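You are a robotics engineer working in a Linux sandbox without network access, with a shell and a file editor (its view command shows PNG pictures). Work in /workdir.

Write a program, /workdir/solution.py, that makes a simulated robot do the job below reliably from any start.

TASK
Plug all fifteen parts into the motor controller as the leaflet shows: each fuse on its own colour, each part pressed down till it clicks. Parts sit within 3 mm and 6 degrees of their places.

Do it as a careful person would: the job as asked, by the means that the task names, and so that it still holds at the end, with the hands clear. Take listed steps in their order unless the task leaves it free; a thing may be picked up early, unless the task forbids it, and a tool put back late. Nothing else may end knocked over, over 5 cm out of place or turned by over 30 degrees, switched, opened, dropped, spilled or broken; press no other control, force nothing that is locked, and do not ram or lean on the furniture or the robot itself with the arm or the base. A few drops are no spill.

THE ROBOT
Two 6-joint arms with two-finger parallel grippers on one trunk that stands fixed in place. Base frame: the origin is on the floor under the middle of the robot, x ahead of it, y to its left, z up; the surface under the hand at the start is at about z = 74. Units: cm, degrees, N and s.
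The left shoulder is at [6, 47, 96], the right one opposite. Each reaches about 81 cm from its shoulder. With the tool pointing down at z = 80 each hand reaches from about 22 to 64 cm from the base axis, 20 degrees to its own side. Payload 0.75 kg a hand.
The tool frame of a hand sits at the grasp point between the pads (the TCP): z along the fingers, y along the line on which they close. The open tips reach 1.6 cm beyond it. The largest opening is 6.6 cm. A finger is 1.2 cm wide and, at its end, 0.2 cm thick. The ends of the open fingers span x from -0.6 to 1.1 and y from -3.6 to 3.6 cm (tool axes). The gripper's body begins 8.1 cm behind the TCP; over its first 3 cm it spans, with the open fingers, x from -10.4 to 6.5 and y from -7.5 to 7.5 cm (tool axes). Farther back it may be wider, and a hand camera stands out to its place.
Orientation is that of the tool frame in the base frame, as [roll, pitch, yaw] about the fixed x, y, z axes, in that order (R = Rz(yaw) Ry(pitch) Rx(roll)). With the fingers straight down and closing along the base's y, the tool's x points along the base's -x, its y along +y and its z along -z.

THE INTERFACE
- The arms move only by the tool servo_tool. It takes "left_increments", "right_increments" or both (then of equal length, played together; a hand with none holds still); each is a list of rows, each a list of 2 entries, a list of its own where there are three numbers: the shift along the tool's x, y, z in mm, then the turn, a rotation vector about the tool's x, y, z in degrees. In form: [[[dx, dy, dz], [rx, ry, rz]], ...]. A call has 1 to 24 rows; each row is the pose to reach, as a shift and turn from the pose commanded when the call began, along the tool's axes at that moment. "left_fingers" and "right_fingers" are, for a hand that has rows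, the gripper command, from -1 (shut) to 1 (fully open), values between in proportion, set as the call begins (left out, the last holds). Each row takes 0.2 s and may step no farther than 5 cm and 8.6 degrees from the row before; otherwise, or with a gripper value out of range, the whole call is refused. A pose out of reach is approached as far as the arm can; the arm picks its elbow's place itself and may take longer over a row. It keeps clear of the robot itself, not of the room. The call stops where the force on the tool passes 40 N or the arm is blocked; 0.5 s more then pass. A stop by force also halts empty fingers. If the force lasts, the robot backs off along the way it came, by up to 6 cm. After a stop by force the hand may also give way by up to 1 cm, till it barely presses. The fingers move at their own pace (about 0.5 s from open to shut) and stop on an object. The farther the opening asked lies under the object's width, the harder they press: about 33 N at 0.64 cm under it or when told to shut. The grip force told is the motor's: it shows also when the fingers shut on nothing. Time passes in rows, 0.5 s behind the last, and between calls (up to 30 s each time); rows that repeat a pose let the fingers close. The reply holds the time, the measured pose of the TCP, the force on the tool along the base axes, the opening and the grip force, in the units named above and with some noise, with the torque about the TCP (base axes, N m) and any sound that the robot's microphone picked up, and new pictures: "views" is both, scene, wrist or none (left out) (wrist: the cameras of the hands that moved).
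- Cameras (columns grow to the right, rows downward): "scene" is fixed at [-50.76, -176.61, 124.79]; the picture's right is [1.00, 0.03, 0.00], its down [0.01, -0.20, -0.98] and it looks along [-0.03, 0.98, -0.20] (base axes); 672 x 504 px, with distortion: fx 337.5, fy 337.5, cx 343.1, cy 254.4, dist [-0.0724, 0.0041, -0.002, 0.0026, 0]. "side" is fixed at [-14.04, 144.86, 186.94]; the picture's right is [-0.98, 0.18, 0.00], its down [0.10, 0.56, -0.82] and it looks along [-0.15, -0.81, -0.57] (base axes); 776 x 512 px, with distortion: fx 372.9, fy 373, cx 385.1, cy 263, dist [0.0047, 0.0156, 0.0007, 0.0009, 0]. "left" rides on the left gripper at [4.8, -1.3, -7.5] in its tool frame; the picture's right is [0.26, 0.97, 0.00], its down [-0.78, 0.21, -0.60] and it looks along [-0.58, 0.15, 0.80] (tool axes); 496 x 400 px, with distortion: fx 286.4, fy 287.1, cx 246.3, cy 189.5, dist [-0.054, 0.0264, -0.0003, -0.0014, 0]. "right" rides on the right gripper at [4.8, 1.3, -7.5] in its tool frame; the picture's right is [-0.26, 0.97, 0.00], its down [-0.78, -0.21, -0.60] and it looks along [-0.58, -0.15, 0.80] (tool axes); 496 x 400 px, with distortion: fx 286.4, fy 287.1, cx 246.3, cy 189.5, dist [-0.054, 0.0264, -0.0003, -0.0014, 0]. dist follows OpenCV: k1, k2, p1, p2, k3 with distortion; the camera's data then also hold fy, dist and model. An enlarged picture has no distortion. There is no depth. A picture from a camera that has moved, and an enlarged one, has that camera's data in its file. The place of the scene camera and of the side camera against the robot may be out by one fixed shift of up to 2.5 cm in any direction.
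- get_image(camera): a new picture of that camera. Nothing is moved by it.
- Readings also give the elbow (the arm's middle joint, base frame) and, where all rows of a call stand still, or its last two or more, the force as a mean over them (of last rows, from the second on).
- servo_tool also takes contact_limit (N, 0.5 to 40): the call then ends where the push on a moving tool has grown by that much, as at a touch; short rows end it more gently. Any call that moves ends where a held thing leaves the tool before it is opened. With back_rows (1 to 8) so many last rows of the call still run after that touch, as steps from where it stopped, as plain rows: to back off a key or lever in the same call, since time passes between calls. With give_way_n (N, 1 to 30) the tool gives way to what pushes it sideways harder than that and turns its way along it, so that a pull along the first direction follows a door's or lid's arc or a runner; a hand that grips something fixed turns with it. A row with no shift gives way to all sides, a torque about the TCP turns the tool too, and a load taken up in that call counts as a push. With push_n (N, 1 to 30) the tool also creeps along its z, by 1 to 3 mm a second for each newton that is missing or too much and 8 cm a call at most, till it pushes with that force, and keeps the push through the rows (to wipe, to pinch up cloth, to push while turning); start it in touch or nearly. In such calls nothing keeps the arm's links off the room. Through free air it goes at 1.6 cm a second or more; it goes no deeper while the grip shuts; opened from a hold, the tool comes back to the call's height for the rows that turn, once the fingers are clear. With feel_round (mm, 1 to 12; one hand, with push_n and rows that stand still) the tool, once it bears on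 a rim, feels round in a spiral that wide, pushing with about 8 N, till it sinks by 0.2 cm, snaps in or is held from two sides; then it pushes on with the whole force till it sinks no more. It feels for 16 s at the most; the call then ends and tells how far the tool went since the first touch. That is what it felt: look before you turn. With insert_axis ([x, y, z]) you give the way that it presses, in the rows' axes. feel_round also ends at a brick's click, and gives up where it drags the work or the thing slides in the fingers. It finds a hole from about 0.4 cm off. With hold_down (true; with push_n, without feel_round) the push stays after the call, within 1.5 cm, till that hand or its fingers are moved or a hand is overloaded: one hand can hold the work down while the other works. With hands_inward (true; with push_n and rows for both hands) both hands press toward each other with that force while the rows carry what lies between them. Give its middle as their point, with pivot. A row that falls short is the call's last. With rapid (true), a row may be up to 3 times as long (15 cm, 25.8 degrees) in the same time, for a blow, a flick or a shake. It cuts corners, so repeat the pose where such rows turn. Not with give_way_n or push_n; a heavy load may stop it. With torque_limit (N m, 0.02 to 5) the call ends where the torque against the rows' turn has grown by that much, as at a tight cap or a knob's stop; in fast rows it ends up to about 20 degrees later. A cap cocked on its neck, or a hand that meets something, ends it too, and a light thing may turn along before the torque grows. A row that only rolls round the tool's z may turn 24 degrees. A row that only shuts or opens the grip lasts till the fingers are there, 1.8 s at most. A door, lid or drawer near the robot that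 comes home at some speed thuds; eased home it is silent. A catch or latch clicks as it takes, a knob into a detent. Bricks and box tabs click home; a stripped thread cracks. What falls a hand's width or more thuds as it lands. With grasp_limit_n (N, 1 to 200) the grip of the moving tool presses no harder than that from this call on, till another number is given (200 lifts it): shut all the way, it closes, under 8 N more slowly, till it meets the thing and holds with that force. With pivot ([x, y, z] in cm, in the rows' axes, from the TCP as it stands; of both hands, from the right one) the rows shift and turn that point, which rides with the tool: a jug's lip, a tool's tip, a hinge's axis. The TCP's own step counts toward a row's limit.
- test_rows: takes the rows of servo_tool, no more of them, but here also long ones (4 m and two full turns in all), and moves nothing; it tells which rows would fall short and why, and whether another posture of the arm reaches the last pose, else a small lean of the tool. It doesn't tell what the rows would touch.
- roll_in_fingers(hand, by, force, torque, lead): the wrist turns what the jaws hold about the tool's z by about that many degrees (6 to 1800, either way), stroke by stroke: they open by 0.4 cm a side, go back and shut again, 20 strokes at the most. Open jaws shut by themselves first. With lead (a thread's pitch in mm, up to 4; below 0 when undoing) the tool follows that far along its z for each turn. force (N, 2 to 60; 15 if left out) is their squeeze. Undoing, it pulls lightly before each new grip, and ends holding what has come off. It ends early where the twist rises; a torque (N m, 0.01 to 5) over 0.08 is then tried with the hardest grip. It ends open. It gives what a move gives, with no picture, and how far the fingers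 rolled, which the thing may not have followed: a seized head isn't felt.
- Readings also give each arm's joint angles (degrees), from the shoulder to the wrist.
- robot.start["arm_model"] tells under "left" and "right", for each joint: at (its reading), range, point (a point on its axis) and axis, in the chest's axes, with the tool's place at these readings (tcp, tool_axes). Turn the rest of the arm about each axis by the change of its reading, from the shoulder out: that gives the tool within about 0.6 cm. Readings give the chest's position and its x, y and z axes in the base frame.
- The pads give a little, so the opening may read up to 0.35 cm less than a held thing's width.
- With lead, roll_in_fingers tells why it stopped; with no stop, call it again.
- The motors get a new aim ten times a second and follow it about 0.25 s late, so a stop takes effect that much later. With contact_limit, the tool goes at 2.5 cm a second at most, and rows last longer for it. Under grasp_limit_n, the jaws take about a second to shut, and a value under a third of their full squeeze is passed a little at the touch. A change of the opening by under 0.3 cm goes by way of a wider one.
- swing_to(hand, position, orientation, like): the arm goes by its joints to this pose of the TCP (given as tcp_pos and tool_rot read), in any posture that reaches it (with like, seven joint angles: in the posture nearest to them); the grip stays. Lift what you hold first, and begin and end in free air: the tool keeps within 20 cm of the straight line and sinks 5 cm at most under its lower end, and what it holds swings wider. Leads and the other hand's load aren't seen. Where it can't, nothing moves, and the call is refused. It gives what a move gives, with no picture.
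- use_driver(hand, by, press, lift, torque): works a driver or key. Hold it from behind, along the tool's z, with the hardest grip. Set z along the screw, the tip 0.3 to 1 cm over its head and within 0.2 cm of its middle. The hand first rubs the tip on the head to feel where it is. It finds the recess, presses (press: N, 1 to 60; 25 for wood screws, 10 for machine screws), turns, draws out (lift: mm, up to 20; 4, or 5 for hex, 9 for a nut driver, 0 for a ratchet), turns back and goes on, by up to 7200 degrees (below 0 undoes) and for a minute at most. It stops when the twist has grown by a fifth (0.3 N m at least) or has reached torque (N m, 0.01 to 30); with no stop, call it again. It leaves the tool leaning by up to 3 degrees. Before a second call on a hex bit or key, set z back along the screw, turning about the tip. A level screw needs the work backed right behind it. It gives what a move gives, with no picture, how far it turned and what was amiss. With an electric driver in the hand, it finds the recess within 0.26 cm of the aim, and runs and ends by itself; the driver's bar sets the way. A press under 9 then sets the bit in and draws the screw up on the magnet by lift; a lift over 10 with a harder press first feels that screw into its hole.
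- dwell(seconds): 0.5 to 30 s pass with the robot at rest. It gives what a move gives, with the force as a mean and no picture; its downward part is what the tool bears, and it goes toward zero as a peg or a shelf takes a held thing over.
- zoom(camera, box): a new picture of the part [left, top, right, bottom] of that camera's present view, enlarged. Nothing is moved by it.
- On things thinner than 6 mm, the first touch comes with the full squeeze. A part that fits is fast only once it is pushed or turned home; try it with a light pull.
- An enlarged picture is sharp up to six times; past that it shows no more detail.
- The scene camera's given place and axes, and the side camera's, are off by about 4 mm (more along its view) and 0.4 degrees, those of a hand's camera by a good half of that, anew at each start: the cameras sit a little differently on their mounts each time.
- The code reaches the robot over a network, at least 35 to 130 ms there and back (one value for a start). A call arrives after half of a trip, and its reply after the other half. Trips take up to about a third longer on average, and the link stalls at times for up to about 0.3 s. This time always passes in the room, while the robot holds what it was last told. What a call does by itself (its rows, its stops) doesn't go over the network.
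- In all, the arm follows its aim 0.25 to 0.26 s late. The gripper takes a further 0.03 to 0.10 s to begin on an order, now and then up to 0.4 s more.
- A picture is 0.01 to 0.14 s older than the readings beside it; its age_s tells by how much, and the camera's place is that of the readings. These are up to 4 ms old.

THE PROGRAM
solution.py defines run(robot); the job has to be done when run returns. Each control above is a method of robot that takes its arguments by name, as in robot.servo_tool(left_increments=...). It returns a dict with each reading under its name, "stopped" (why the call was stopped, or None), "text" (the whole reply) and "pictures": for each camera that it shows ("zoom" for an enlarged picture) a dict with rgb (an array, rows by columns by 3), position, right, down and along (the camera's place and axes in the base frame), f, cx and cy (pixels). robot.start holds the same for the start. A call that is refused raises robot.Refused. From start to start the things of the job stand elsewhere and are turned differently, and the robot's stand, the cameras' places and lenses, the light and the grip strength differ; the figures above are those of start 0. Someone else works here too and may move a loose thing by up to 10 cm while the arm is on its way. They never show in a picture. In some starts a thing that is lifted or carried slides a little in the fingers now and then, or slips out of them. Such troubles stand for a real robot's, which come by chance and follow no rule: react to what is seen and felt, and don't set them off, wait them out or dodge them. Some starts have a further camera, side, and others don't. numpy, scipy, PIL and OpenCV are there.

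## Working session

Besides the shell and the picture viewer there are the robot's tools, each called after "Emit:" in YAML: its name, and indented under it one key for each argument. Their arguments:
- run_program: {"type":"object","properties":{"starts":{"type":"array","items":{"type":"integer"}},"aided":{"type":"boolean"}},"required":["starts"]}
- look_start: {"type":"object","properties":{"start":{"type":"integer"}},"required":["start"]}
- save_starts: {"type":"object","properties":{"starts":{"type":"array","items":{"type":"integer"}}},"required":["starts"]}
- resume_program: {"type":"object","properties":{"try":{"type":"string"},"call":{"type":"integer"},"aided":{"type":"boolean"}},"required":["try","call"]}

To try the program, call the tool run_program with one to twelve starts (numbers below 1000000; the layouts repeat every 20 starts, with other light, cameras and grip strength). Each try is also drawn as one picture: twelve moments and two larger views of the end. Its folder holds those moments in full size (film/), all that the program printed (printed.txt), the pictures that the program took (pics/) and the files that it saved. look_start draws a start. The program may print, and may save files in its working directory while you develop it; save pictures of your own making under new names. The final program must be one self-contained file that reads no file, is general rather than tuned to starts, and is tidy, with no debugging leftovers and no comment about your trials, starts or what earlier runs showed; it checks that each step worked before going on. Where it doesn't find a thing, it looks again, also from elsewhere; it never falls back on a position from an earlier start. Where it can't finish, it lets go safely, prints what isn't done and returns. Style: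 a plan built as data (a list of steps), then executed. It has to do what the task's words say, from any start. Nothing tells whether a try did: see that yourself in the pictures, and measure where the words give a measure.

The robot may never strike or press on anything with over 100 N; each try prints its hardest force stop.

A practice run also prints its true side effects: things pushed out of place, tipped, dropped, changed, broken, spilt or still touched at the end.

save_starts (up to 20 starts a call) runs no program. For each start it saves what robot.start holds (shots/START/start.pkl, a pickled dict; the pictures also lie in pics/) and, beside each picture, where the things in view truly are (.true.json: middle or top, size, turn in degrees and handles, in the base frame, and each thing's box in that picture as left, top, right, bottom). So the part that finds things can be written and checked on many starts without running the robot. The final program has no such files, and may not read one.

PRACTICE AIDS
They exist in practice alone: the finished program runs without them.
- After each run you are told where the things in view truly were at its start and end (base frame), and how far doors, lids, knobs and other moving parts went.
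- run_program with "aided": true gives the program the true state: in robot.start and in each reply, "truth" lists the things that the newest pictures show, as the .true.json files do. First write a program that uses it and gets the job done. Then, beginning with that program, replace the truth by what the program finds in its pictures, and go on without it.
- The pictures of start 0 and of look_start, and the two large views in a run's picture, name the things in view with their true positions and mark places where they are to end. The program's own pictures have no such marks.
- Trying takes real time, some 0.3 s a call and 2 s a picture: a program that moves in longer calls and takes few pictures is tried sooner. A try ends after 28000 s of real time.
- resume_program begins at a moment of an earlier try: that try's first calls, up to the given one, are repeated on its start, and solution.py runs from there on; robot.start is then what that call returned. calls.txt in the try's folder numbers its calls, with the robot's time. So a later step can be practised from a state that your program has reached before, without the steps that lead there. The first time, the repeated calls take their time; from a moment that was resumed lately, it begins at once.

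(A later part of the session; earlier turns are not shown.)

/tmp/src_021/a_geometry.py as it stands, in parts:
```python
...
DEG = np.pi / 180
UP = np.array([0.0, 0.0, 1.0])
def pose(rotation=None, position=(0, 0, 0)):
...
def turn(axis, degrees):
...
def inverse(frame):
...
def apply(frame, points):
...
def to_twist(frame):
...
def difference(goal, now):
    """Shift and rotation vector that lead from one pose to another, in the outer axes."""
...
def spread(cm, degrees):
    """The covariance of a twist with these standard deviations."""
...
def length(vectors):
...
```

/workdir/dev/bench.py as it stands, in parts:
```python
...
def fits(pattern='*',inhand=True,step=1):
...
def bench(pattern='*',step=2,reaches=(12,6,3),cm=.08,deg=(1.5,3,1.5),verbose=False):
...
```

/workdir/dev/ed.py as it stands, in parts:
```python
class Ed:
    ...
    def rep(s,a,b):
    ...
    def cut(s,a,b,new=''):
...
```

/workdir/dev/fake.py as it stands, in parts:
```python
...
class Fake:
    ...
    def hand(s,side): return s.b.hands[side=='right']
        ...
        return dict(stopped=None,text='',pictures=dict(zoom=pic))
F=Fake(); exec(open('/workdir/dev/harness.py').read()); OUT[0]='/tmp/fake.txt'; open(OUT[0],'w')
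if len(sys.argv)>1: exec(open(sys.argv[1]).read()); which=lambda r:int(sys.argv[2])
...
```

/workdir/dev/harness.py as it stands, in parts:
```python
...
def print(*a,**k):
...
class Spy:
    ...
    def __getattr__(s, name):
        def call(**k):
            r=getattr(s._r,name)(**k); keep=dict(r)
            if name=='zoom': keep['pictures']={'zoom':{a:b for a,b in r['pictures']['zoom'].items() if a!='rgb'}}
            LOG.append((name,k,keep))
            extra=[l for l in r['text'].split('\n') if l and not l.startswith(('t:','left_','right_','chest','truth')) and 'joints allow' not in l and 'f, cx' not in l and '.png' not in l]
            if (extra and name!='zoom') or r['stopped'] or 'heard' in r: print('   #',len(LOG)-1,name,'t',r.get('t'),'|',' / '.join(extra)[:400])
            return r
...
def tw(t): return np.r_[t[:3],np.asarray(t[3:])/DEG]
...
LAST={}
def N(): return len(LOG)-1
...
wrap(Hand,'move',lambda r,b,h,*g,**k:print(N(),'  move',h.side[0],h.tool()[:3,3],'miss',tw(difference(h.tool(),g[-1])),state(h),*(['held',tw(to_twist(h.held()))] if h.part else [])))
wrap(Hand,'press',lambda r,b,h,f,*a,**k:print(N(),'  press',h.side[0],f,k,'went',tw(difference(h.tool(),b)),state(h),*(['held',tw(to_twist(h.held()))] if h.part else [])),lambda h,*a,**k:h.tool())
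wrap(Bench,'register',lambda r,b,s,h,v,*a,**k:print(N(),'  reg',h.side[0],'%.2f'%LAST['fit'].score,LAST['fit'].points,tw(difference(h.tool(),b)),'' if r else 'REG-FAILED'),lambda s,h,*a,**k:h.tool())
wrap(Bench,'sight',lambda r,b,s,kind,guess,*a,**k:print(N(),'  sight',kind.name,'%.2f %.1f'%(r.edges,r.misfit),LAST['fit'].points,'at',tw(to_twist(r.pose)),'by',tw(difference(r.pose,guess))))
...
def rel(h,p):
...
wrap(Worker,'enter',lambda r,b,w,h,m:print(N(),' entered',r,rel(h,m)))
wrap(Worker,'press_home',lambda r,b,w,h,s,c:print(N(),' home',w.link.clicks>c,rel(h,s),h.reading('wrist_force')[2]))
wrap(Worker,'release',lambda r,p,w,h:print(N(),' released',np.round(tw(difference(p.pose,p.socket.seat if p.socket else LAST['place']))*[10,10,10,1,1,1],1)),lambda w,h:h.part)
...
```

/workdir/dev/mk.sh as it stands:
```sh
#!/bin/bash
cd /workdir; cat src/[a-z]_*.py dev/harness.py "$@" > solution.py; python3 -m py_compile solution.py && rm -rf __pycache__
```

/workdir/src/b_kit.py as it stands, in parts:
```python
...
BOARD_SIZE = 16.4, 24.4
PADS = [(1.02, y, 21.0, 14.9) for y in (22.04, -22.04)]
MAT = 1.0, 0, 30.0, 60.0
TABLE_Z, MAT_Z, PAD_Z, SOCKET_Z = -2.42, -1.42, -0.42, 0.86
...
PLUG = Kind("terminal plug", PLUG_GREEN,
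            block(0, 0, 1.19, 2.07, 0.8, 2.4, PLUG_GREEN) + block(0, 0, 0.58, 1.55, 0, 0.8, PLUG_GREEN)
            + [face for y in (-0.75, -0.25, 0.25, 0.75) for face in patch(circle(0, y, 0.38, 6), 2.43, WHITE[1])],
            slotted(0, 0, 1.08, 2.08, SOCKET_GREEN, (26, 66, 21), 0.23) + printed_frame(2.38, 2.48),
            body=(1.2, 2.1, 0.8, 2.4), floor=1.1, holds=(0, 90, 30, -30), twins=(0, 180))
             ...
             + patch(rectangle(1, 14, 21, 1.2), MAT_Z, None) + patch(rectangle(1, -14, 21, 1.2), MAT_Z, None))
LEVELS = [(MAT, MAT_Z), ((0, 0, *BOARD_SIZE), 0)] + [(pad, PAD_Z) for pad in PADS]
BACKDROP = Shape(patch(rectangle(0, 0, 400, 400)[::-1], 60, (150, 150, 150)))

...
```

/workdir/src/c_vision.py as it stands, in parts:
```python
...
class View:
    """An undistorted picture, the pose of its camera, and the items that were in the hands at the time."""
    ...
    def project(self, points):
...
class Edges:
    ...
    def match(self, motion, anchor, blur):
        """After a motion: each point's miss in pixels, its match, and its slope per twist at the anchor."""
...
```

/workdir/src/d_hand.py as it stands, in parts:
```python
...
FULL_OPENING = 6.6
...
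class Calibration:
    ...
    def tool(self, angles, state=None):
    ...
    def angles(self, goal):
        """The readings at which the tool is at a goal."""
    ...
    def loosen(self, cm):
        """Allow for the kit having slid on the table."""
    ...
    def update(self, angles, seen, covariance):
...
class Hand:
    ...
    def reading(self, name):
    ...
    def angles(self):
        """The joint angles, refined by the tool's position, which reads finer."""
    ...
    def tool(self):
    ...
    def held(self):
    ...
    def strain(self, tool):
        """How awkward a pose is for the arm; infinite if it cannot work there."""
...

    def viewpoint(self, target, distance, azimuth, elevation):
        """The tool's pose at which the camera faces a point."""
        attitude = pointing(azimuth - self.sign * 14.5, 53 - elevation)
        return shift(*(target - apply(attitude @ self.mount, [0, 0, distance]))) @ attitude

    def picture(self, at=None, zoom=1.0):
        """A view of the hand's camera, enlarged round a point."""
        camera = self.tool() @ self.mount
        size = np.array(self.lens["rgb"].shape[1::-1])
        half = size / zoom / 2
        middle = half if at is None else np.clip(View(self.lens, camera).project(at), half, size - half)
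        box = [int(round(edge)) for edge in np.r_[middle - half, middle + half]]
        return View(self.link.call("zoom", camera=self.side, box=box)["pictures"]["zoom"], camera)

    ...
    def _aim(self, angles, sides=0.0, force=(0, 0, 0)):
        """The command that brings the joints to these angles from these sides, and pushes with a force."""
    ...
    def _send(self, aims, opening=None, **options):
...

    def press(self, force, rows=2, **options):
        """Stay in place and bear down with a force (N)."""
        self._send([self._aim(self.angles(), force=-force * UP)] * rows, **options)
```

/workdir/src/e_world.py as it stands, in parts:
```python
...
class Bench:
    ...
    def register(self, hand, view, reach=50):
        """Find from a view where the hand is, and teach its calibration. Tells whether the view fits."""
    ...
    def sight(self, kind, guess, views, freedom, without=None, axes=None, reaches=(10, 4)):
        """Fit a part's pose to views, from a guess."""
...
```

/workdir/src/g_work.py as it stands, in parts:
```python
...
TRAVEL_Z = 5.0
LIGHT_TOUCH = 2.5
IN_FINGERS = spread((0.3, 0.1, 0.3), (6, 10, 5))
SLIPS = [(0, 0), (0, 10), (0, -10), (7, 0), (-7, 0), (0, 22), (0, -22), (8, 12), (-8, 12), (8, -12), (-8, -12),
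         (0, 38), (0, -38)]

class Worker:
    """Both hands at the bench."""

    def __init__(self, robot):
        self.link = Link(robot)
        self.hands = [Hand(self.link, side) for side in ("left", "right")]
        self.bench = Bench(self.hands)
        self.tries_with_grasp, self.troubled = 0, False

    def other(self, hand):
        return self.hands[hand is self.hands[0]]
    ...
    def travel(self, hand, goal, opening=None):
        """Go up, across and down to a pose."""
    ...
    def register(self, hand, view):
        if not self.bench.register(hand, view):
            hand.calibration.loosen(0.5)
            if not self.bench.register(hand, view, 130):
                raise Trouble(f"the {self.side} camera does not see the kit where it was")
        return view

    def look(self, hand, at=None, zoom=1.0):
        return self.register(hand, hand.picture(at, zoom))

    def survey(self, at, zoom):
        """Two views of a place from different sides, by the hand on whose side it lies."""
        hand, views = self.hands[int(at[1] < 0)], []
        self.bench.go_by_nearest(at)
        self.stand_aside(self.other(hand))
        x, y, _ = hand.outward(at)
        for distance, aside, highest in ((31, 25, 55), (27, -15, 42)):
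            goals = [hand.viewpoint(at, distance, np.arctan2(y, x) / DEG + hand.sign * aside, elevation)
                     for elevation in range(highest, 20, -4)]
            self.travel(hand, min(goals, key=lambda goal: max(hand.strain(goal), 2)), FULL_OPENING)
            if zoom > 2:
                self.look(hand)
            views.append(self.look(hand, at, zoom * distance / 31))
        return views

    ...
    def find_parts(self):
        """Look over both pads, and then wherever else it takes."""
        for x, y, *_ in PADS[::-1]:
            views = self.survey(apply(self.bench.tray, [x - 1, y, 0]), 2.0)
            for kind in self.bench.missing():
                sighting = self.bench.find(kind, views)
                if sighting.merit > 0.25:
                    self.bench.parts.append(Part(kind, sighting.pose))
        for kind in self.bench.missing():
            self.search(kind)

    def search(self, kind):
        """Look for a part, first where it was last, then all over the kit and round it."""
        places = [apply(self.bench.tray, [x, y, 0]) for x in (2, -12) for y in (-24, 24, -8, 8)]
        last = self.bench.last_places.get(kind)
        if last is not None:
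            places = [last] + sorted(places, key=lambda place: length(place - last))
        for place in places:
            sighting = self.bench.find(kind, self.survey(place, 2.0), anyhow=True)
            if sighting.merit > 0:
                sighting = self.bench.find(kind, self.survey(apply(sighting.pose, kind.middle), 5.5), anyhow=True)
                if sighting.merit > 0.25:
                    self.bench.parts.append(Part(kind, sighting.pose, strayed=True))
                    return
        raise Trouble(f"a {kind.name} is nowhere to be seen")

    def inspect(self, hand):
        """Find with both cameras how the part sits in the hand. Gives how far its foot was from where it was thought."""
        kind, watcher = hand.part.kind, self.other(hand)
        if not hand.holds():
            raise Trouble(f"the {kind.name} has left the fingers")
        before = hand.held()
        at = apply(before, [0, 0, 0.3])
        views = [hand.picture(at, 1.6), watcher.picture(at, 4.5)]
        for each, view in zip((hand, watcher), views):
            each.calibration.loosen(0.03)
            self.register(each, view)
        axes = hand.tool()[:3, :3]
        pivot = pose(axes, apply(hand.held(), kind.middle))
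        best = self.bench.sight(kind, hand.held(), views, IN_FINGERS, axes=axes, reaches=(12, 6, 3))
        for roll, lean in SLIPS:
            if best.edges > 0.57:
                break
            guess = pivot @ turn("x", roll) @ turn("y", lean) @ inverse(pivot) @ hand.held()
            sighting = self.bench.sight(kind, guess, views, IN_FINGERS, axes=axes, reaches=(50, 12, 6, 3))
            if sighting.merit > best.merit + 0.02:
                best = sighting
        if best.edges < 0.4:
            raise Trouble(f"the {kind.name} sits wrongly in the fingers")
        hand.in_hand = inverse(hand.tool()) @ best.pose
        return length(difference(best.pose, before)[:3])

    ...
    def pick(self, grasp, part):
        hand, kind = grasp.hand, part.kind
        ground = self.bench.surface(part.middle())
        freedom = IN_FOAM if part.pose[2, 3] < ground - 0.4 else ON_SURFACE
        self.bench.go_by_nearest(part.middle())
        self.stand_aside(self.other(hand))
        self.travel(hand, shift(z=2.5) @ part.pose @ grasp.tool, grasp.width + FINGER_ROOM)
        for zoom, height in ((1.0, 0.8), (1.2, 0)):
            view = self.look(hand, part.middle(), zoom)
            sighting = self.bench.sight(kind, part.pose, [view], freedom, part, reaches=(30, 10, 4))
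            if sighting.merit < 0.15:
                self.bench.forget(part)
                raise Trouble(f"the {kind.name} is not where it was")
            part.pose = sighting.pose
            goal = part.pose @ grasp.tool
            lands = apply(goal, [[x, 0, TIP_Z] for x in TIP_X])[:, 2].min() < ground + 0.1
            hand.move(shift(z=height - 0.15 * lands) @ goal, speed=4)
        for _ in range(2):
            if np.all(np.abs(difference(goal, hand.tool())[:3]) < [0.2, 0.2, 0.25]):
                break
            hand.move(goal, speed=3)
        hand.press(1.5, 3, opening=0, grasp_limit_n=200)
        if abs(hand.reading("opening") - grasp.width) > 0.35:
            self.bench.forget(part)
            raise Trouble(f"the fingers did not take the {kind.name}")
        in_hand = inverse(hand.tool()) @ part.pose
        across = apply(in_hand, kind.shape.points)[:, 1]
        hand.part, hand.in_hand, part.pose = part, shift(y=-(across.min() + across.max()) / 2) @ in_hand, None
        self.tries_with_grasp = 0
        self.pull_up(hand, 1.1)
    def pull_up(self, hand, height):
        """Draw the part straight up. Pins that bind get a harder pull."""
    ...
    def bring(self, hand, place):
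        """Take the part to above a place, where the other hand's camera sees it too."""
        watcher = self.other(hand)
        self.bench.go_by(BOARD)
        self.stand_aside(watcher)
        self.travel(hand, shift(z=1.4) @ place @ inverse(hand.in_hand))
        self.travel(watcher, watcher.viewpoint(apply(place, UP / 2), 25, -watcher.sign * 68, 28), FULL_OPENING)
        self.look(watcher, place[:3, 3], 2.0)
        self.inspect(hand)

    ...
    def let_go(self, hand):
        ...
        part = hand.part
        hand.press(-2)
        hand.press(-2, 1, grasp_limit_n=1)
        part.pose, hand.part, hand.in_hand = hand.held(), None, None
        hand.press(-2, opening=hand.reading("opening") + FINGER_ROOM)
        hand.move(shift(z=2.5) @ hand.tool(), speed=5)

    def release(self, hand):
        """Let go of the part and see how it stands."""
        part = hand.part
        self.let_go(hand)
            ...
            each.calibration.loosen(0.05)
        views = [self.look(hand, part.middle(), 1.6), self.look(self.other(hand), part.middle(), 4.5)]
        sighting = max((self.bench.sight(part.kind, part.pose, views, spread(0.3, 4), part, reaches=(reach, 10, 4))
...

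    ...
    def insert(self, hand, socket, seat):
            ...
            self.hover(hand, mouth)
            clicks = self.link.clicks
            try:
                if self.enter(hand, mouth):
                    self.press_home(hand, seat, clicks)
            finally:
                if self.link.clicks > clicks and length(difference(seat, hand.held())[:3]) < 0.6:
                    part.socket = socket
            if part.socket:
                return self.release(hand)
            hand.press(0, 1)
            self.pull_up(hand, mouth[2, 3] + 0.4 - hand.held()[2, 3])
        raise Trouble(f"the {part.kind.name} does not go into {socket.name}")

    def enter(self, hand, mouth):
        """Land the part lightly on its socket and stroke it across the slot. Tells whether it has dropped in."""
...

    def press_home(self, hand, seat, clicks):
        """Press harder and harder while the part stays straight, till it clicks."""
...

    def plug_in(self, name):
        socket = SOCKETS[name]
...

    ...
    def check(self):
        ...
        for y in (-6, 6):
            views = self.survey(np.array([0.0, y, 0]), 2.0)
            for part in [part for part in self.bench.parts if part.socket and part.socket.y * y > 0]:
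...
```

```bash
cd /workdir && (python3 dev/collect.py 024/13 024/14 > /tmp/c1.txt 2>&1 & python3 dev/collect.py 024/15 024/16 > /tmp/c2.txt 2>&1; wait); tail -n 2 /tmp/c1.txt /tmp/c2.txt; cat > /tmp/t.py <<'E'
exec(open('/workdir/dev/bench.py').read())
for d,b,kind,vs in fits('024_1[35]'):
    if kind is not PLUG or not 130<d['n']<160: continue
    o=[]
    for fr in (IN_FINGERS,spread((.1,.05,.1),1.0),spread((.1,.05,.1),.4),spread((.1,.05,.1),.15)):
        s=b.sight(kind,d['guess'],vs,fr,axes=d['axes'],reaches=(12,6,3)); o.append('%.2f %.1f %s'%(s.edges,s.misfit,np.round(tw(to_twist(s.pose))[3:],1)))
    print(d['run'],d['n'],np.round(tw(to_twist(d['guess']))[3:],1),' | '.join(o))
E
python3 /tmp/t.py
```

```text
==> /tmp/c1.txt <==
024/13 {'terminal plug': 33, 'relay': 22}
024/14 {'terminal plug': 31, 'relay': 22, 'driver': 18}

==> /tmp/c2.txt <==
024/15 {'terminal plug': 30, 'relay': 22}
024/16 {'terminal plug': 31, 'relay': 21}
024/13 135 [-0.3 -1.3 -0. ] 0.77 1.0 [-0.8  1.5 -1.9] | 0.78 1.0 [-0.6  1.1 -1.3] | 0.74 1.0 [-0.6 -0.4 -0.3] | 0.71 1.0 [-0.4 -1.1 -0.1]
024/13 138 [-0.2 -0.   0.3] 0.65 0.9 [ 0.7 -4.7  4.1] | 0.66 0.9 [ 0.4 -3.4  2. ] | 0.66 0.9 [-0.1 -0.3  0.5] | 0.66 0.9 [-0.1 -0.1  0.3]
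024/13 142 [-0.  -0.  -0.1] 0.67 0.5 [-2.1  8.3  0. ] | 0.60 0.5 [-1.5  3.  -1.4] | 0.56 0.5 [-0.9  0.8 -0.4] | 0.53 0.6 [-0.2  0.1 -0.1]
024/13 145 [-2.   8.2  0.1] 0.67 0.5 [-2.1  6.4 -3.5] | 0.62 0.5 [-2.2  8.5 -0.2] | 0.65 0.5 [-2.2  8.2 -0.1] | 0.65 0.5 [-2.1  8.2  0. ]
024/13 148 [-2.1  6.4 -3.3] 0.70 0.5 [-0.9  6.3 -0.7] | 0.66 0.5 [-1.3  6.6 -1.7] | 0.68 0.5 [-1.3  6.5 -2.7] | 0.65 0.5 [-1.9  6.4 -3.2]
024/13 151 [-1.   6.5 -0.6] 0.70 0.6 [-1.2  6.2 -3.4] | 0.66 0.6 [-0.9  6.5 -1.5] | 0.66 0.6 [-1.   6.6 -1.1] | 0.66 0.6 [-1.   6.5 -0.7]
024/13 154 [-1.   6.4 -3.6] 0.56 0.6 [-1.8  9.6 -0.6] | 0.59 0.6 [-0.4  7.1 -1.8] | 0.61 0.6 [-0.7  6.5 -3.1] | 0.61 0.6 [-1.   6.4 -3.6]
024/13 157 [0.6 9.7 1.7] 0.61 0.7 [-2.1  9.2 -4.2] | 0.57 0.6 [-0.9 10.7 -0.1] | 0.51 0.6 [0.5 9.7 1.5] | 0.52 0.7 [0.6 9.7 1.6]
024/15 132 [-0.5 -1.3  0.1] 0.73 1.2 [-0.5  0.9 -2. ] | 0.73 1.2 [-0.5  0.1 -1.3] | 0.72 1.2 [-0.6 -0.8 -0.3] | 0.72 1.2 [-0.5 -1.2 -0. ]
024/15 135 [-0.2 -0.1  0.3] 0.67 1.1 [-0.2 -2.6  1.9] | 0.67 1.1 [-0.2 -1.8  1.5] | 0.65 1.1 [-0.3 -0.8  0.5] | 0.64 1.1 [-0.3 -0.2  0.3]
024/15 139 [-0.1 -0.2  0.1] 0.68 0.9 [-0.4  2.9  0.5] | 0.59 0.9 [-0.4  1.3  0.5] | 0.58 0.9 [-0.2  0.1  0.3] | 0.58 0.9 [-0.1 -0.2  0.1]
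024/15 142 [-0.3  2.6  0.5] 0.64 1.0 [-0.3  2.6  1. ] | 0.66 1.0 [-0.7  2.2 -1. ] | 0.65 1.0 [-0.3  2.6  0.6] | 0.65 1.0 [-0.3  2.6  0.5]
024/15 145 [-0.3  2.5  0.9] 0.69 1.0 [-0.2  0.9  2.2] | 0.64 1.0 [-0.4  2.3  1.6] | 0.64 0.9 [-0.4  2.3  0.7] | 0.66 1.0 [-0.4  2.4  0.9]
024/15 148 [0.1 1.  2.3] 0.69 1.0 [0.  2.5 1.2] | 0.65 1.0 [-0.3  1.3  3.7] | 0.64 1.0 [-0.3  1.2  2.5] | 0.63 1.0 [-0.   1.   2.4]
024/15 151 [0.1 2.5 1.1] 0.63 1.0 [-0.1  1.7  1.6] | 0.64 1.0 [-0.1  2.3  1.1] | 0.66 1.0 [-0.3  2.5  1.7] | 0.62 1.0 [-0.   2.5  1.1]
024/15 154 [0.2 1.8 1.7] 0.60 1.1 [-0.5  9.   5.4] | 0.64 1.1 [-0.9  4.4 -0.7] | 0.53 1.1 [0.8 2.7 1.6] | 0.46 1.1 [0.2 2.  1.6]
024/15 157 [-0.2  8.9  5.8] 0.63 1.1 [-1.3  7.7 -0.9] | 0.62 1.0 [-1.   9.7  3.1] | 0.59 1.1 [-0.4  9.1  5.4] | 0.59 1.1 [-0.2  8.9  5.7]
```

```bash
cd /workdir && cat dev/ed.py && cp -r src /tmp/src_024 && python3 - <<'E'
import sys; sys.path.insert(0,'dev')
from ed import Ed
with Ed('b') as e:
    e.rep("LEVELS = [(MAT, MAT_Z), ((0, 0, *BOARD_SIZE), 0)] + [(pad, PAD_Z) for pad in PADS]\n","")
with Ed('d') as e:
    e.cut("    def picture(self","        box = [",'''    def picture(self, at=None, span=np.inf):
        """A view of the hand's camera, enlarged to show a span (cm) round a point."""
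        camera = self.tool() @ self.mount
        size = np.array(self.lens["rgb"].shape[1::-1])
        middle = half = size / 2
        if at is not None:
            half = half * np.clip(span * self.lens["f"] / length(at - camera[:3, 3]) / size[0], 1 / 6, 1)
            middle = np.clip(View(self.lens, camera).project(at), half, size - half)
''')
    e.rep('''    def press(self, force, rows=2, **options):
        """Stay in place and bear down with a force (N)."""
        self._send([self._aim(self.angles(), force=-force * UP)] * rows, **options)''','''    def press(self, forces, **options):
        """Stay in place and bear down with a force (N) for each row."""
        self._send([self._aim(self.angles(), force=-force * UP) for force in forces], **options)''')
E
grep -n "def picture" -A12 src/d_hand.py
```

```text
class Ed:
    def __init__(s,f): s.p='/workdir/'+(f if '/' in f else __import__('glob').glob('src/%s*.py'%f,root_dir='/workdir')[0]); s.s=open(s.p).read()
    def __enter__(s): return s
    def __exit__(s,t,*a):
        if not t: open(s.p,'w').write(s.s)
    def rep(s,a,b):
        assert a in s.s,'missing: '+a
        s.s=s.s.replace(a,b)
    def cut(s,a,b,new=''):
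        i=s.s.index(a); j=s.s.index(b,i+1) if b else len(s.s); s.s=s.s[:i]+new+s.s[j:]
213:    def picture(self, at=None, span=np.inf):
214-        """A view of the hand's camera, enlarged to show a span (cm) round a point."""
215-        camera = self.tool() @ self.mount
216-        size = np.array(self.lens["rgb"].shape[1::-1])
217-        middle = half = size / 2
218-        if at is not None:
219-            half = half * np.clip(span * self.lens["f"] / length(at - camera[:3, 3]) / size[0], 1 / 6, 1)
220-            middle = np.clip(View(self.lens, camera).project(at), half, size - half)
221-        box = [int(round(edge)) for edge in np.r_[middle - half, middle + half]]
222-        return View(self.link.call("zoom", camera=self.side, box=box)["pictures"]["zoom"], camera)
223-
224-    def synchronise(self):
225-        """In free air: make the commanded pose, from which all rows count, a known one."""
```

```bash
cd /workdir && python3 - <<'E'
import sys; sys.path.insert(0,'dev')
from ed import Ed
with Ed('g') as e:
    e.rep('''LIGHT_TOUCH = 2.5
IN_FINGERS = spread((0.3, 0.1, 0.3), (6, 10, 5))
''','''CLOSE, WIDE = 10.5, 25.0
LIGHT_TOUCH = 2.5
PRESSES = 10, 17, 21, 25, 28, 31
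GRIPPED = spread((0.2, 0.1, 0.2), 0.5)
SLIPPED = spread((0.3, 0.1, 0.3), (6, 10, 5))
''')
    e.rep('f"the {self.side} camera','f"the {hand.side} camera')
    e.rep('''    def look(self, hand, at=None, zoom=1.0):
        return self.register(hand, hand.picture(at, zoom))

    def survey(self, at, zoom):''','''    def look(self, hand, at=None, span=WIDE):
        return self.register(hand, hand.picture(at, span))

    def survey(self, at, span):''')
    e.rep('''            if zoom > 2:
                self.look(hand)
            views.append(self.look(hand, at, zoom * distance / 31))''','''            if span < WIDE:
                self.look(hand)
            views.append(self.look(hand, at, span))''')
    e.rep("[x - 1, y, 0]), 2.0)","[x - 1, y, 0]), WIDE + 2)")
    e.rep("self.survey(place, 2.0)","self.survey(place, WIDE)")
    e.rep("kind.middle), 5.5)","kind.middle), CLOSE)")
    e.rep("np.array([0.0, y, 0]), 2.0)","np.array([0.0, y, 0]), WIDE)")
    e.cut("        views = [hand.picture(at, 1.6)","        if best.edges < 0.4:",'''        views = [each.picture(at, CLOSE) for each in (hand, watcher)]
        for each, view in zip((hand, watcher), views):
            each.calibration.loosen(0.03)
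            self.register(each, view)
        axes = hand.tool()[:3, :3]
        pivot = pose(axes, apply(hand.held(), kind.middle))
        best = self.bench.sight(kind, hand.held(), views, GRIPPED, axes=axes, reaches=(12, 6, 3))
        for roll, lean, reach in SLIPS:
            guess = pivot @ turn("x", roll) @ turn("y", lean) @ inverse(pivot) @ hand.held()
            sighting = self.bench.sight(kind, guess, views, SLIPPED, axes=axes, reaches=(reach, 12, 6, 3)[reach == 0:])
            if sighting.merit > best.merit + 0.03:
                best = sighting
            if best.edges > 0.57:
                break
''')
    e.cut("SLIPS = [","\n\nclass Worker",'''SLIPS = [(0, 0, 0)] + [(*turns, 50) for turns in [(0, 0), (0, 10), (0, -10), (7, 0), (-7, 0), (0, 22), (0, -22), (8, 12),
                                                  (-8, 12), (8, -12), (-8, -12), (0, 38), (0, -38)]]
''')
    e.rep('''        for zoom, height in ((1.0, 0.8), (1.2, 0)):
            view = self.look(hand, part.middle(), zoom)''','''        for span, height in ((WIDE, 0.8), (14.5, 0)):
            view = self.look(hand, part.middle(), span)''')
    e.rep("hand.press(1.5, 3, opening=0","hand.press([1.5] * 3, opening=0")
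    e.rep('''        self.travel(watcher, watcher.viewpoint(apply(place, UP / 2), 25, -watcher.sign * 68, 28), FULL_OPENING)
        self.look(watcher, place[:3, 3], 2.0)''','''        goals = [watcher.viewpoint(apply(place, UP / 2), 25 + back, -watcher.sign * 68, 28 - back / 2) for back in range(9)]
        self.travel(watcher, watcher.easiest(goals), FULL_OPENING)
        self.look(watcher, place[:3, 3])''')
    e.rep("min(goals, key=lambda goal: max(hand.strain(goal), 2))","hand.easiest(goals)")
    e.rep('''        hand.press(-2)
        hand.press(-2, 1, grasp_limit_n=1)''','''        hand.press([-2, -2])
        hand.press([-2], grasp_limit_n=1)''')
    e.rep("hand.press(-2, opening","hand.press([-2, -2], opening")
    e.rep("views = [self.look(hand, part.middle(), 1.6), self.look(self.other(hand), part.middle(), 4.5)]","views = [self.look(each, part.middle(), CLOSE) for each in self.hands]")
    e.cut("            clicks = self.link.clicks\n            try:","            self.pull_up(hand, mouth",'''            if self.enter(hand, mouth):
                self.press_home(hand, socket, seat)
            if part.socket:
                return self.release(hand)
            hand.press([0])
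''')
    e.cut("    def press_home","    def plug_in",'''    def press_home(self, hand, socket, seat):
        """Press harder and harder while the part stays straight, till it clicks.

        Each press ends eased off, since nothing is heard between two calls.
        """
        part, clicks, times_down = hand.part, self.link.clicks, 0
        for force in PRESSES:
            try:
                hand.press([force] * 5 + [5])
            finally:
                if self.link.clicks > clicks:
                    part.socket = socket
            if part.socket:
                return
            self.inspect(hand)
            way = difference(seat, hand.held())
            if length(way[:2]) > 0.25 or (length(way[3:]) > 10 * DEG and way[2] < -0.5):
                return
            times_down += way[2] > -0.13
            if times_down > 1 and force > 25:
                part.socket = socket
                return

''')
with Ed('d') as e:
    e.rep('''    def viewpoint(self''','''    def easiest(self, goals):
        """The first of some poses that is not awkward; failing that, the least awkward."""
        return min(goals, key=lambda goal: max(self.strain(goal), 2))

    def viewpoint(self''')
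with Ed('dev/harness.py') as e:
    e.rep("lambda r,b,w,h,s,c:print(N(),' home',w.link.clicks>c,rel(h,s),h.reading('wrist_force')[2]))","lambda r,b,w,h,k,s:print(N(),' home',bool(h.part.socket),'' if w.link.clicks>b else 'SILENT',LAST['force']),lambda w,*a:w.link.clicks)")
    e.rep("h.side[0],f,k,'went'","h.side[0],f[0],k,'went'")
    e.rep("if h.part else [])),lambda h,*a,**k:h.tool())\nwrap(Bench,'register'","if h.part else [])),lambda h,f,**k:LAST.update(force=f[0]) or h.tool())\nwrap(Bench,'register'")
    e.rep("and '.png' not in l]","and '.png' not in l and 'stops so far' not in l]")
E
cat > dev/sum.sh <<'E'
#!/bin/bash
# short account of runs
exec python3 /workdir/dev/sum.py "$@"
E
cat > dev/sum.py <<'E'
import sys,glob,re
for d in sorted(glob.glob('/workdir/runs/%s_start%s'%(sys.argv[1],sys.argv[2] if len(sys.argv)>2 else '*'))):
    o='--- '+d.split('/')[-1]; last=None; prev=None
    for l in open(d+'/out.txt'):
        l=l.strip(); nums=lambda s:[float(x) for x in re.findall(r'-?\d+\.?\d*',s)]
        m=re.match(r'(\d+) == (.*) t (\d+) (.) (\S+) (\S+) (.*) -> (\w+)',l)
        if m:
            if m[2]!=last: o+='\n%s@%s:'%(m[2].replace(' ',''),m[3]); last=m[2]
            o+=' #%s %s%s/%s%s>%s'%(m[1],m[4],m[5],m[6],'held' if 'held' in m[7] else '',m[8]); mat=m[8]=='mat'
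        elif ' entered ' in l: o+=' in' if 'True' in l else ' MISS'+str(nums(l.split('mm')[1])[:3])
        elif ' home ' in l: o+=(' ' if 'True' in l else ' NOHOME')+('SILENT' if 'SILENT' in l and 'True' in l else '')+l.split()[-1]+'N'
        elif ' released ' in l:
            v=nums(l.split('released')[1]); a=sum(x*x for x in v[3:])**.5
            if not mat or a>5: o+=' z%.1f %.1fdeg'%(v[2],a)+(str(v[3:]) if a>3.5 else '')
        elif l.startswith('While'):
            t=' !'+l.split(': ',1)[1][:70]
            o+=t if t!=prev else '!'; prev=t
        elif re.search('Error|REG-FAILED|thud|Not done|All fif',l) and 'raise' not in l: o+=' <'+re.sub(' +',' ',l)[:70]+'>'
    print(o)
E
dev/mk.sh; python3 dev/fake.py 2>&1 | tail -5 | cut -c1-200
```

```text
(no output)
```

```bash
cd /workdir && cat dev/fake.py; tail -n 8 /tmp/fake*.txt | cut -c1-200
```

```text
# a crude stand-in for the robot, to catch programming errors before a real try
exec(open('/workdir/dev/lib.py').read())
class Fake:
    class Refused(Exception): pass
    def __init__(s):
        s.b=nominal(); s.start=s.b.hands[0].link.robot.start; s.r=s.b.hands[0].link.readings; s.C={h.side:h.read_pose() for h in s.b.hands}; s.q={h.side:h.angles() for h in s.b.hands}
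    def hand(s,side): return s.b.hands[side=='right']
    def go(s,h,T):
        qc=h.chain.backward(T); z=h.chain.slopes(qc)[2]; b=DEAD_BAND+np.abs(z)*DEAD_BAND_PER_LEVER; q=s.q[h.side]=np.clip(s.q[h.side],qc-z*SAG_PER_LEVER-b,qc-z*SAG_PER_LEVER+b); F=h.chain.forward(q)
        s.r.update({h.side+'_tcp_pos':F[:3,3].tolist(),h.side+'_tool_rot':Rotation.from_matrix(F[:3,:3]).as_euler('xyz',degrees=True).tolist(),h.side+'_joint angles':np.insert(q/DEG,2,0).tolist()})
    def swing_to(s,hand,position,orientation):
        s.C[hand]=pose(Rotation.from_euler('xyz',orientation,degrees=True).as_matrix(),position); s.go(s.hand(hand),s.C[hand]); return dict(s.r,text='',stopped=None)
    def servo_tool(s,**k):
        side='left' if 'left_increments' in k else 'right'; h=s.hand(side); C=s.C[side]; out={}
        for a,b in k[side+'_increments']: s.C[side]=C@from_twist(np.r_[np.array(a)/10,np.array(b)*DEG]); s.go(h,s.C[side])
        s.r['t']+=.6+.2*len(k[side+'_increments'])
        if side+'_fingers' in k:
            o=(k[side+'_fingers']+1)*3.3
            if o<.1:
                p=min((p for p in s.b.parts if p.pose is not None),key=lambda p:length(p.middle()-h.tool()[:3,3])); h.part=p; h.in_hand=inverse(h.tool())@p.pose; p.pose=None; y=apply(h.in_hand,p.kind.shape.points)[:,1]; o=np.ptp(y); h.in_hand=shift(y=-(y.min()+y.max())/2)@h.in_hand
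            elif h.part: h.part.pose=h.held(); h.part.pose[2,3]=max(h.part.pose[2,3],MAT_Z if h.part.pose[0,3]<-9 else h.part.kind.seat_z); h.part=None
            s.r[side+'_opening']=o
        if h.part:
            S=min(SOCKETS.values(),key=lambda S:length((S.seat-h.held())[:2,3])); d=(S.seat-h.held())[:3,3]
            if length(d[:2])<.6 and -d[2]<.8: h.in_hand=inverse(h.tool())@shift(*d[:2])@h.held()
        if h.part and abs(h.held()[1,3])<12 and -.6<h.held()[2,3]-h.part.kind.seat_z<0: out['heard']='snap'
        return dict(s.r,text='',stopped=None,**out)
    def zoom(s,camera,box):
        h=s.hand(camera); z=496/(box[2]-box[0]); pic=dict(rgb=np.zeros((400,496,3)),f=h.lens['f']*z,cx=(h.lens['cx']-box[0])*z,cy=(h.lens['cy']-box[1])*z)
        items=s.b.items()+[(fingertips(e.reading('opening')),e.tool()) for e in s.b.hands]+[(e.part.kind.shape,e.held()) for e in s.b.hands if e.part]
        d=Drawing(View(pic,h.tool()@h.mount),items); pic['rgb']=np.nan_to_num(np.vstack([a.colours for a,_ in items]+[[150]*3])[d.face],nan=100).astype(np.uint8)
        return dict(stopped=None,text='',pictures=dict(zoom=pic))
F=Fake(); exec(open('/workdir/dev/harness.py').read()); OUT[0]='/tmp/fake.txt'; open(OUT[0],'w')
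if len(sys.argv)>1: exec(open(sys.argv[1]).read()); which=lambda r:int(sys.argv[2])
experiment(Spy(F))
619   move l [-11.99  26.    10.01] miss [ 0.01  0.    0.01  0.    0.   -0.  ] F [1.3, -1.1, 0.1] op 6.6 0.0
620   move r [-11.62  -0.86   2.09] miss [ 0.02 -0.01 -0.01 -0.    0.   -0.  ] F [1.0, -0.1, 0.4] op 2.4012120866128743 0.1 held [-11.6   -0.36  -1.15 -12.97  22.58  -0.8 ]
621   press r -2 {} went [0. 0. 0. 0. 0. 0.] F [1.0, -0.1, 0.4] op 2.4012120866128743 0.1 held [-11.6   -0.36  -1.15 -12.97  22.58  -0.8 ]
622   press r -2 {'grasp_limit_n': 1} went [0. 0. 0. 0. 0. 0.] F [1.0, -0.1, 0.4] op 2.4012120866128743 0.1 held [-11.6   -0.36  -1.15 -12.97  22.58  -0.8 ]
623   press r -2 {'opening': np.float64(4.001212086612874)} went [0. 0. 0. 0. 0. 0.] F [1.0, -0.1, 0.4] op 4.001212086612874 0.1
624   move r [-11.64  -0.88   4.52] miss [-0.02 -0.03 -0.07 -0.07  0.05  0.01] F [1.0, -0.1, 0.4] op 4.001212086612874 0.1
625   move r [-11.99 -26.     9.99] miss [ 0.01  0.   -0.01 -0.01  0.01  0.  ] F [1.0, -0.1, 0.4] op 4.001212086612874 0.1
Not done: plug a terminal plug into MOTOR 3; plug a relay into RELAY 1; plug a relay into RELAY 2; plug a driver into DRIVER 1; plug a driver into DRIVER 2; plug a driver into DRIVER 3; plug a red fus
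```

Emit:
run_program:
  starts: [17,18,19,20]

```text
start 17: the program ran to its end; ended at 630 s after 553 calls; force stops 12, the hardest at 40 N; side effects: ctl driver1 is still touched; picture: runs/025_start17/film.png
truly, at the start (base frame, cm): processor module middle [49.0, -24.3, 76.1], turned -90.0 degrees; display module middle [63.0, 24.5, 76.2], turned -90.0 degrees; driver module middle [56.0, 26.9, 76.4], turned -90.0 degrees; driver module middle [56.0, 21.6, 76.4], turned -90.0 degrees; driver module middle [56.0, 16.3, 76.4], turned -90.0 degrees; terminal plug middle [63.0, -17.3, 76.5], turned -90.0 degrees; terminal plug middle [63.0, -22.6, 76.5], turned -90.0 degrees; terminal plug middle [63.0, -27.9, 76.5], turned -90.0 degrees; plug-in relay middle [49.0, 25.0, 77.3], turned -90.0 degrees; plug-in relay middle [49.0, 17.5, 77.3], turned -90.0 degrees; red fuse middle [56.0, -22.6, 76.2], turned -90.0 degrees; blue fuse middle [56.0, -27.9, 76.2], turned -90.0 degrees; yellow fuse middle [56.0, -17.3, 76.2], turned -90.0 degrees; encoder knob middle [63.0, 17.0, 76.8], turned -90.0 degrees; encoder knob middle [49.0, -17.3, 76.8], turned -90.0 degrees; controller main board middle [55.0, -0.5, 76.7], turned -90.0 degrees
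truly, at the end (base frame, cm): processor module middle [49.0, -24.3, 76.1], turned -90.0 degrees; display module middle [63.0, 24.5, 76.2], turned -90.0 degrees; driver module middle [53.3, 9.4, 78.0], turned -86.0 degrees; driver module middle [53.7, 5.2, 78.2], turned -89.0 degrees; driver module middle [56.0, 16.3, 76.4], turned -90.0 degrees; terminal plug middle [58.7, 9.8, 78.1], turned -86.0 degrees; terminal plug middle [59.0, 5.6, 78.0], turned -86.0 degrees; terminal plug middle [59.2, 1.4, 78.0], turned -86.0 degrees; plug-in relay middle [59.6, -3.8, 78.7], turned -86.0 degrees; plug-in relay middle [59.9, -9.0, 78.7], turned -86.0 degrees; encoder knob middle [63.0, 17.0, 76.8], turned -90.0 degrees; encoder knob middle [49.0, -17.3, 76.8], turned -90.0 degrees; controller main board middle [53.7, 0.2, 76.9], turned -86.0 degrees; controller kit board middle [56.0, -0.5, 75.0], turned -90.0 degrees; controller leaflet middle [83.2, -0.5, 87.3], turned -90.0 degrees; small black lid middle [58.5, 35.6, 75.8], turned -90.0 degrees
Not done: plug a driver into DRIVER 2; plug a driver into DRIVER 3; plug a red f
calls 554 real 1289 cpu 71 clicks 6

start 18: the program ran to its end; ended at 452 s after 393 calls; force stops 0; side effects: ctl driver1 is still touched; picture: runs/025_start18/film.png
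truly, at the start (base frame, cm): processor module middle [49.0, -24.3, 76.1], turned -90.0 degrees; display module middle [63.0, 24.5, 76.2], turned -90.0 degrees; driver module middle [56.0, 26.9, 76.4], turned -90.0 degrees; driver module middle [56.0, 21.6, 76.4], turned -90.0 degrees; driver module middle [56.0, 16.3, 76.4], turned -90.0 degrees; terminal plug middle [63.0, -17.3, 76.5], turned -90.0 degrees; terminal plug middle [63.0, -22.6, 76.5], turned -90.0 degrees; terminal plug middle [63.0, -27.9, 76.5], turned -90.0 degrees; plug-in relay middle [49.0, 25.0, 77.3], turned -90.0 degrees; plug-in relay middle [49.0, 17.5, 77.3], turned -90.0 degrees; red fuse middle [56.0, -22.6, 76.2], turned -90.0 degrees; blue fuse middle [56.0, -27.9, 76.2], turned -90.0 degrees; yellow fuse middle [56.0, -17.3, 76.2], turned -90.0 degrees; encoder knob middle [63.0, 17.0, 76.8], turned -90.0 degrees; encoder knob middle [49.0, -17.3, 76.8], turned -90.0 degrees; controller main board middle [55.0, -0.5, 76.7], turned -90.0 degrees
truly, at the end (base frame, cm): processor module middle [49.0, -24.3, 76.1], turned -90.0 degrees; display module middle [63.0, 24.5, 76.2], turned -90.0 degrees; driver module middle [54.8, 8.8, 77.7], turned -89.0 degrees; driver module middle [54.8, 4.3, 80.9], turned -90.0 degrees; driver module middle [56.0, 16.3, 76.4], turned -90.0 degrees; terminal plug middle [60.2, 8.9, 77.8], turned -89.0 degrees; terminal plug middle [60.2, 4.7, 77.8], turned -89.0 degrees; terminal plug middle [60.2, 0.4, 77.8], turned -89.0 degrees; plug-in relay middle [60.3, -4.7, 78.6], turned -89.0 degrees; plug-in relay middle [60.4, -9.9, 78.7], turned -89.0 degrees; yellow fuse middle [56.0, -17.3, 76.2], turned -90.0 degrees; encoder knob middle [62.9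, 17.0, 76.8], turned -90.0 degrees; encoder knob middle [49.0, -17.3, 76.8], turned -90.0 degrees; controller main board middle [54.7, -0.5, 76.7], turned -89.0 degrees; controller kit board middle [56.0, -0.5, 75.0], turned -90.0 degrees; controller leaflet middle [83.2, -0.5, 87.3], turned -90.0 degrees
Not done: plug a driver into DRIVER 2; plug a driver into DRIVER 3; plug a red f
calls 394 real 926 cpu 53 clicks 6

start 19: the program ran to its end; ended at 529 s after 418 calls; force stops 11, the hardest at 40 N; side effects: ctl driver0 is still touched; ctl terminal0 does not stay where it was left; picture: runs/025_start19/film.png
truly, at the start (base frame, cm): processor module middle [49.0, -24.3, 76.1], turned -90.0 degrees; display module middle [63.0, 24.5, 76.2], turned -90.0 degrees; driver module middle [56.0, 26.9, 76.4], turned -90.0 degrees; driver module middle [56.0, 21.6, 76.4], turned -90.0 degrees; driver module middle [56.0, 16.3, 76.4], turned -90.0 degrees; terminal plug middle [63.0, -17.3, 76.5], turned -90.0 degrees; terminal plug middle [63.0, -22.6, 76.5], turned -90.0 degrees; terminal plug middle [63.0, -27.9, 76.5], turned -90.0 degrees; plug-in relay middle [49.0, 25.0, 77.3], turned -90.0 degrees; plug-in relay middle [49.0, 17.5, 77.3], turned -90.0 degrees; red fuse middle [56.0, -22.6, 76.2], turned -90.0 degrees; blue fuse middle [56.0, -27.9, 76.2], turned -90.0 degrees; yellow fuse middle [56.0, -17.3, 76.2], turned -90.0 degrees; encoder knob middle [63.0, 17.0, 76.8], turned -90.0 degrees; encoder knob middle [49.0, -17.3, 76.8], turned -90.0 degrees; controller main board middle [55.0, -0.5, 76.7], turned -90.0 degrees
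truly, at the end (base frame, cm): processor module middle [49.0, -24.3, 76.1], turned -90.0 degrees; display module middle [63.0, 24.5, 76.2], turned -90.0 degrees; driver module middle [53.8, 8.4, 82.7], turned -88.0 degrees; driver module middle [56.0, 21.6, 76.4], turned -90.0 degrees; driver module middle [56.0, 16.3, 76.4], turned -90.0 degrees; terminal plug middle [59.1, 8.6, 82.5], turned -87.0 degrees; terminal plug middle [59.3, 4.5, 81.5], turned -87.0 degrees; plug-in relay middle [59.8, -4.8, 80.2], turned -86.0 degrees; plug-in relay middle [60.0, -9.9, 79.1], turned -87.0 degrees; encoder knob middle [63.0, 17.0, 76.8], turned -90.0 degrees; controller main board middle [54.0, -0.5, 79.3], turned -87.0 degrees; controller kit board middle [56.0, -0.5, 75.0], turned -90.0 degrees; small black lid middle [58.5, 35.6, 75.8], turned -90.0 degrees; small black lid middle [46.8, 35.4, 75.8], turned -90.0 degrees; controller leaflet middle [83.2, -0.5, 87.3], turned -90.0 degrees; black patch plug middle [54.9, -39.8, 74.6], turned -90.0 degrees
Not done: plug a driver into DRIVER 1; plug a driver into DRIVER 2; plug a drive
calls 419 real 1077 cpu 74 clicks 5

start 20: the program ran to its end; ended at 630 s after 552 calls; force stops 12, the hardest at 40 N; side effects: ctl driver2 is still touched; picture: runs/025_start20/film.png
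truly, at the start (base frame, cm): processor module middle [49.0, -24.2, 76.1], turned -90.0 degrees; display module middle [63.0, 24.5, 76.2], turned -90.0 degrees; driver module middle [56.0, 26.9, 76.4], turned -90.0 degrees; driver module middle [56.0, 21.6, 76.4], turned -90.0 degrees; driver module middle [56.0, 16.3, 76.4], turned -90.0 degrees; terminal plug middle [63.0, -17.3, 76.5], turned -90.0 degrees; terminal plug middle [63.0, -22.6, 76.5], turned -90.0 degrees; terminal plug middle [63.0, -27.9, 76.5], turned -90.0 degrees; plug-in relay middle [49.0, 25.0, 77.3], turned -90.0 degrees; plug-in relay middle [49.0, 17.5, 77.3], turned -90.0 degrees; red fuse middle [56.0, -22.6, 76.2], turned -90.0 degrees; blue fuse middle [56.0, -27.9, 76.2], turned -90.0 degrees; yellow fuse middle [56.0, -17.3, 76.2], turned -90.0 degrees; encoder knob middle [63.0, 17.0, 76.8], turned -90.0 degrees; encoder knob middle [49.0, -17.3, 76.8], turned -90.0 degrees; black patch lead middle [44.9, -44.3, 74.3]
truly, at the end (base frame, cm): processor module middle [49.0, -24.2, 76.1], turned -90.0 degrees; display module middle [63.0, 24.5, 76.2], turned -90.0 degrees; driver module middle [53.7, 9.8, 77.7], turned -90.0 degrees; driver module middle [53.7, 5.6, 77.7], turned -90.0 degrees; driver module middle [53.8, 1.4, 77.9], turned -91.0 degrees; terminal plug middle [59.1, 9.8, 77.8], turned -90.0 degrees; terminal plug middle [59.1, 5.6, 77.8], turned -90.0 degrees; terminal plug middle [59.1, 1.4, 77.8], turned -90.0 degrees; plug-in relay middle [59.1, -3.8, 78.7], turned -90.0 degrees; plug-in relay middle [59.1, -8.9, 78.7], turned -90.0 degrees; red fuse middle [56.0, -22.6, 76.2], turned -90.0 degrees; blue fuse middle [56.0, -27.9, 76.2], turned -90.0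 degrees; yellow fuse middle [56.0, -17.3, 76.2], turned -90.0 degrees; encoder knob middle [63.0, 17.0, 76.8], turned -90.0 degrees; encoder knob middle [49.0, -17.3, 76.8], turned -90.0 degrees; controller main board middle [53.5, 0.6, 76.7], turned -90.0 degrees
Not done: plug a driver into DRIVER 3; plug a red fuse into 10 A; plug a blue fu
calls 553 real 1339 cpu 80 clicks 7
```

```bash
cd /workdir; dev/sum.sh 025 | cut -c1-420
```

```text
--- 025_start17
MOTOR1@43: #31 r0/30>mat !stopped in row 4 (right hand): the force on the tool passed its limit  #49 r0/0held>mat #65 l-30/35>seat in 21N z1.0 2.2deg
MOTOR2@124: #104 r0/25>mat #129 l0/50>seat in 21N z1.0 0.6deg
MOTOR3@196: #166 r0/25>mat #189 r30/45>seat in NOHOME10N !the right hand cannot reach there #232 r0/0held>mat #248 r30/45>seat in 21N z0.8 0.7deg
RELAY1@325: #284 l0/30>mat #307 r0/50>seat in 25N z0.6 0.7deg
RELAY2@392: #343 l0/30>mat #366 r0/35>seat in 25N z0.2 2.3deg
DRIVER1@461: #405 l0/30>seat in 21N z1.0 4.1deg[-0.8, -4.0, -0.6]
DRIVER2@500: #445 l0/40>seat !the driver sits wrongly in the fingers #467 l0/0held>seat! #482 l0/0held>mat #498 l0/40>seat in NOHOME31N !stopped in row 4 (left hand): the force on the tool passed its limit a! !stopped in row 5 (left hand): the force on the tool passed its limit a! !stopped in row 4 (left hand): the force on the tool passed its limit a !stopped in row 5 (left hand): the force on the tool passed its li
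--- 025_start18
MOTOR1@44: #31 r0/30>mat #54 l-30/35>seat in 21N z1.0 1.0deg
MOTOR2@108: #87 r0/25>mat #110 l0/50>seat in 17N z1.1 0.8deg
MOTOR3@177: #143 r30/50>seat in 21N z1.7 7.5deg[-0.6, -7.5, 0.5]
RELAY1@218: #179 l0/25>mat #202 r0/50>seat in 21N z0.9 1.6deg
RELAY2@285: #238 l0/30>mat #261 r0/40>seat MISS[2.0, 0.8, 0.3] in 21N z0.9 0.9deg
DRIVER1@369: #318 l0/25>seat in 21N z0.8 3.9deg[-0.4, -3.9, -0.3]
DRIVER2@413: #356 l0/35>seat in NOHOME28N !the left hand cannot reach there!!!!!!!!!!!! <Not done: plug a driver into DRIVER 2; plug a driver into DRIVER 3; pl>
--- 025_start19
MOTOR1@45: #31 r0/30>mat #54 l0/40>seat in 21N z0.8 1.4deg
MOTOR2@110: #87 r0/25>mat #110 l0/50>seat in 21N z0.9 2.5deg
MOTOR3@186: #143 r30/50>seat in 21N z1.0 2.5deg
RELAY1@228: #182 l180/25>mat #205 r0/50>seat in 21N z0.9 1.1deg
RELAY2@299: #242 l0/25>mat #265 r0/35>seat in 21N z0.7 2.1deg
DRIVER1@369: #301 l0/25>seat !the driver sits wrongly in the fingers #323 l0/0held>seat! #338 l0/0held>mat #357 l0/25>seat in NOHOME31N !stopped in row 3 (left hand): the force on the tool passed its limit a !stopped in row 5 (left hand): the force on the tool passed its limit a !stopped in row 2 (left hand): the force on the tool passed its limit a !stopped in row 5 (left hand): the force on the tool passed its limi
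--- 025_start20
MOTOR1@43: #31 r0/30>mat #55 l0/40>seat in 21N z0.9 0.8deg
MOTOR2@109: #91 r0/25>mat #115 l0/50>seat in 21N z1.2 1.5deg
MOTOR3@182: #148 r30/50>seat in 21N z1.0 2.1deg
RELAY1@220: #184 l0/25>mat #207 r0/50>seat MISS[2.2, 1.5, 0.0] MISS[3.6, 1.4, 3.0] in 21N z1.0 0.8deg
RELAY2@303: #270 l0/30>mat #293 r0/40>seat in 28N z0.2 2.6deg
DRIVER1@374: #335 l0/25>seat in 21N z0.9 4.6deg[-0.1, -4.5, -0.9]
DRIVER2@412: #368 l0/35>seat !the driver sits wrongly in the fingers #390 l0/0held>seat !the left hand cannot reach there #408 l0/0held>mat #424 l0/35>seat in 21N z1.6 1.5deg
DRIVER3@516: #457 l0/50>seat! #482 l0/0held>mat #498 l0/45>seat in NOHOME31N !stopped in row 1 (left hand): the force on the tool passed its limit a !stopped in row 5 (left hand): the force on the tool passed its limit a !stopped in row 4 (left hand): the force on the tool passed its limit a !stopped in row 5 (left hand): the force on the tool passed its limit a!! !stopped in row 4 (left hand): the force on the tool 
```

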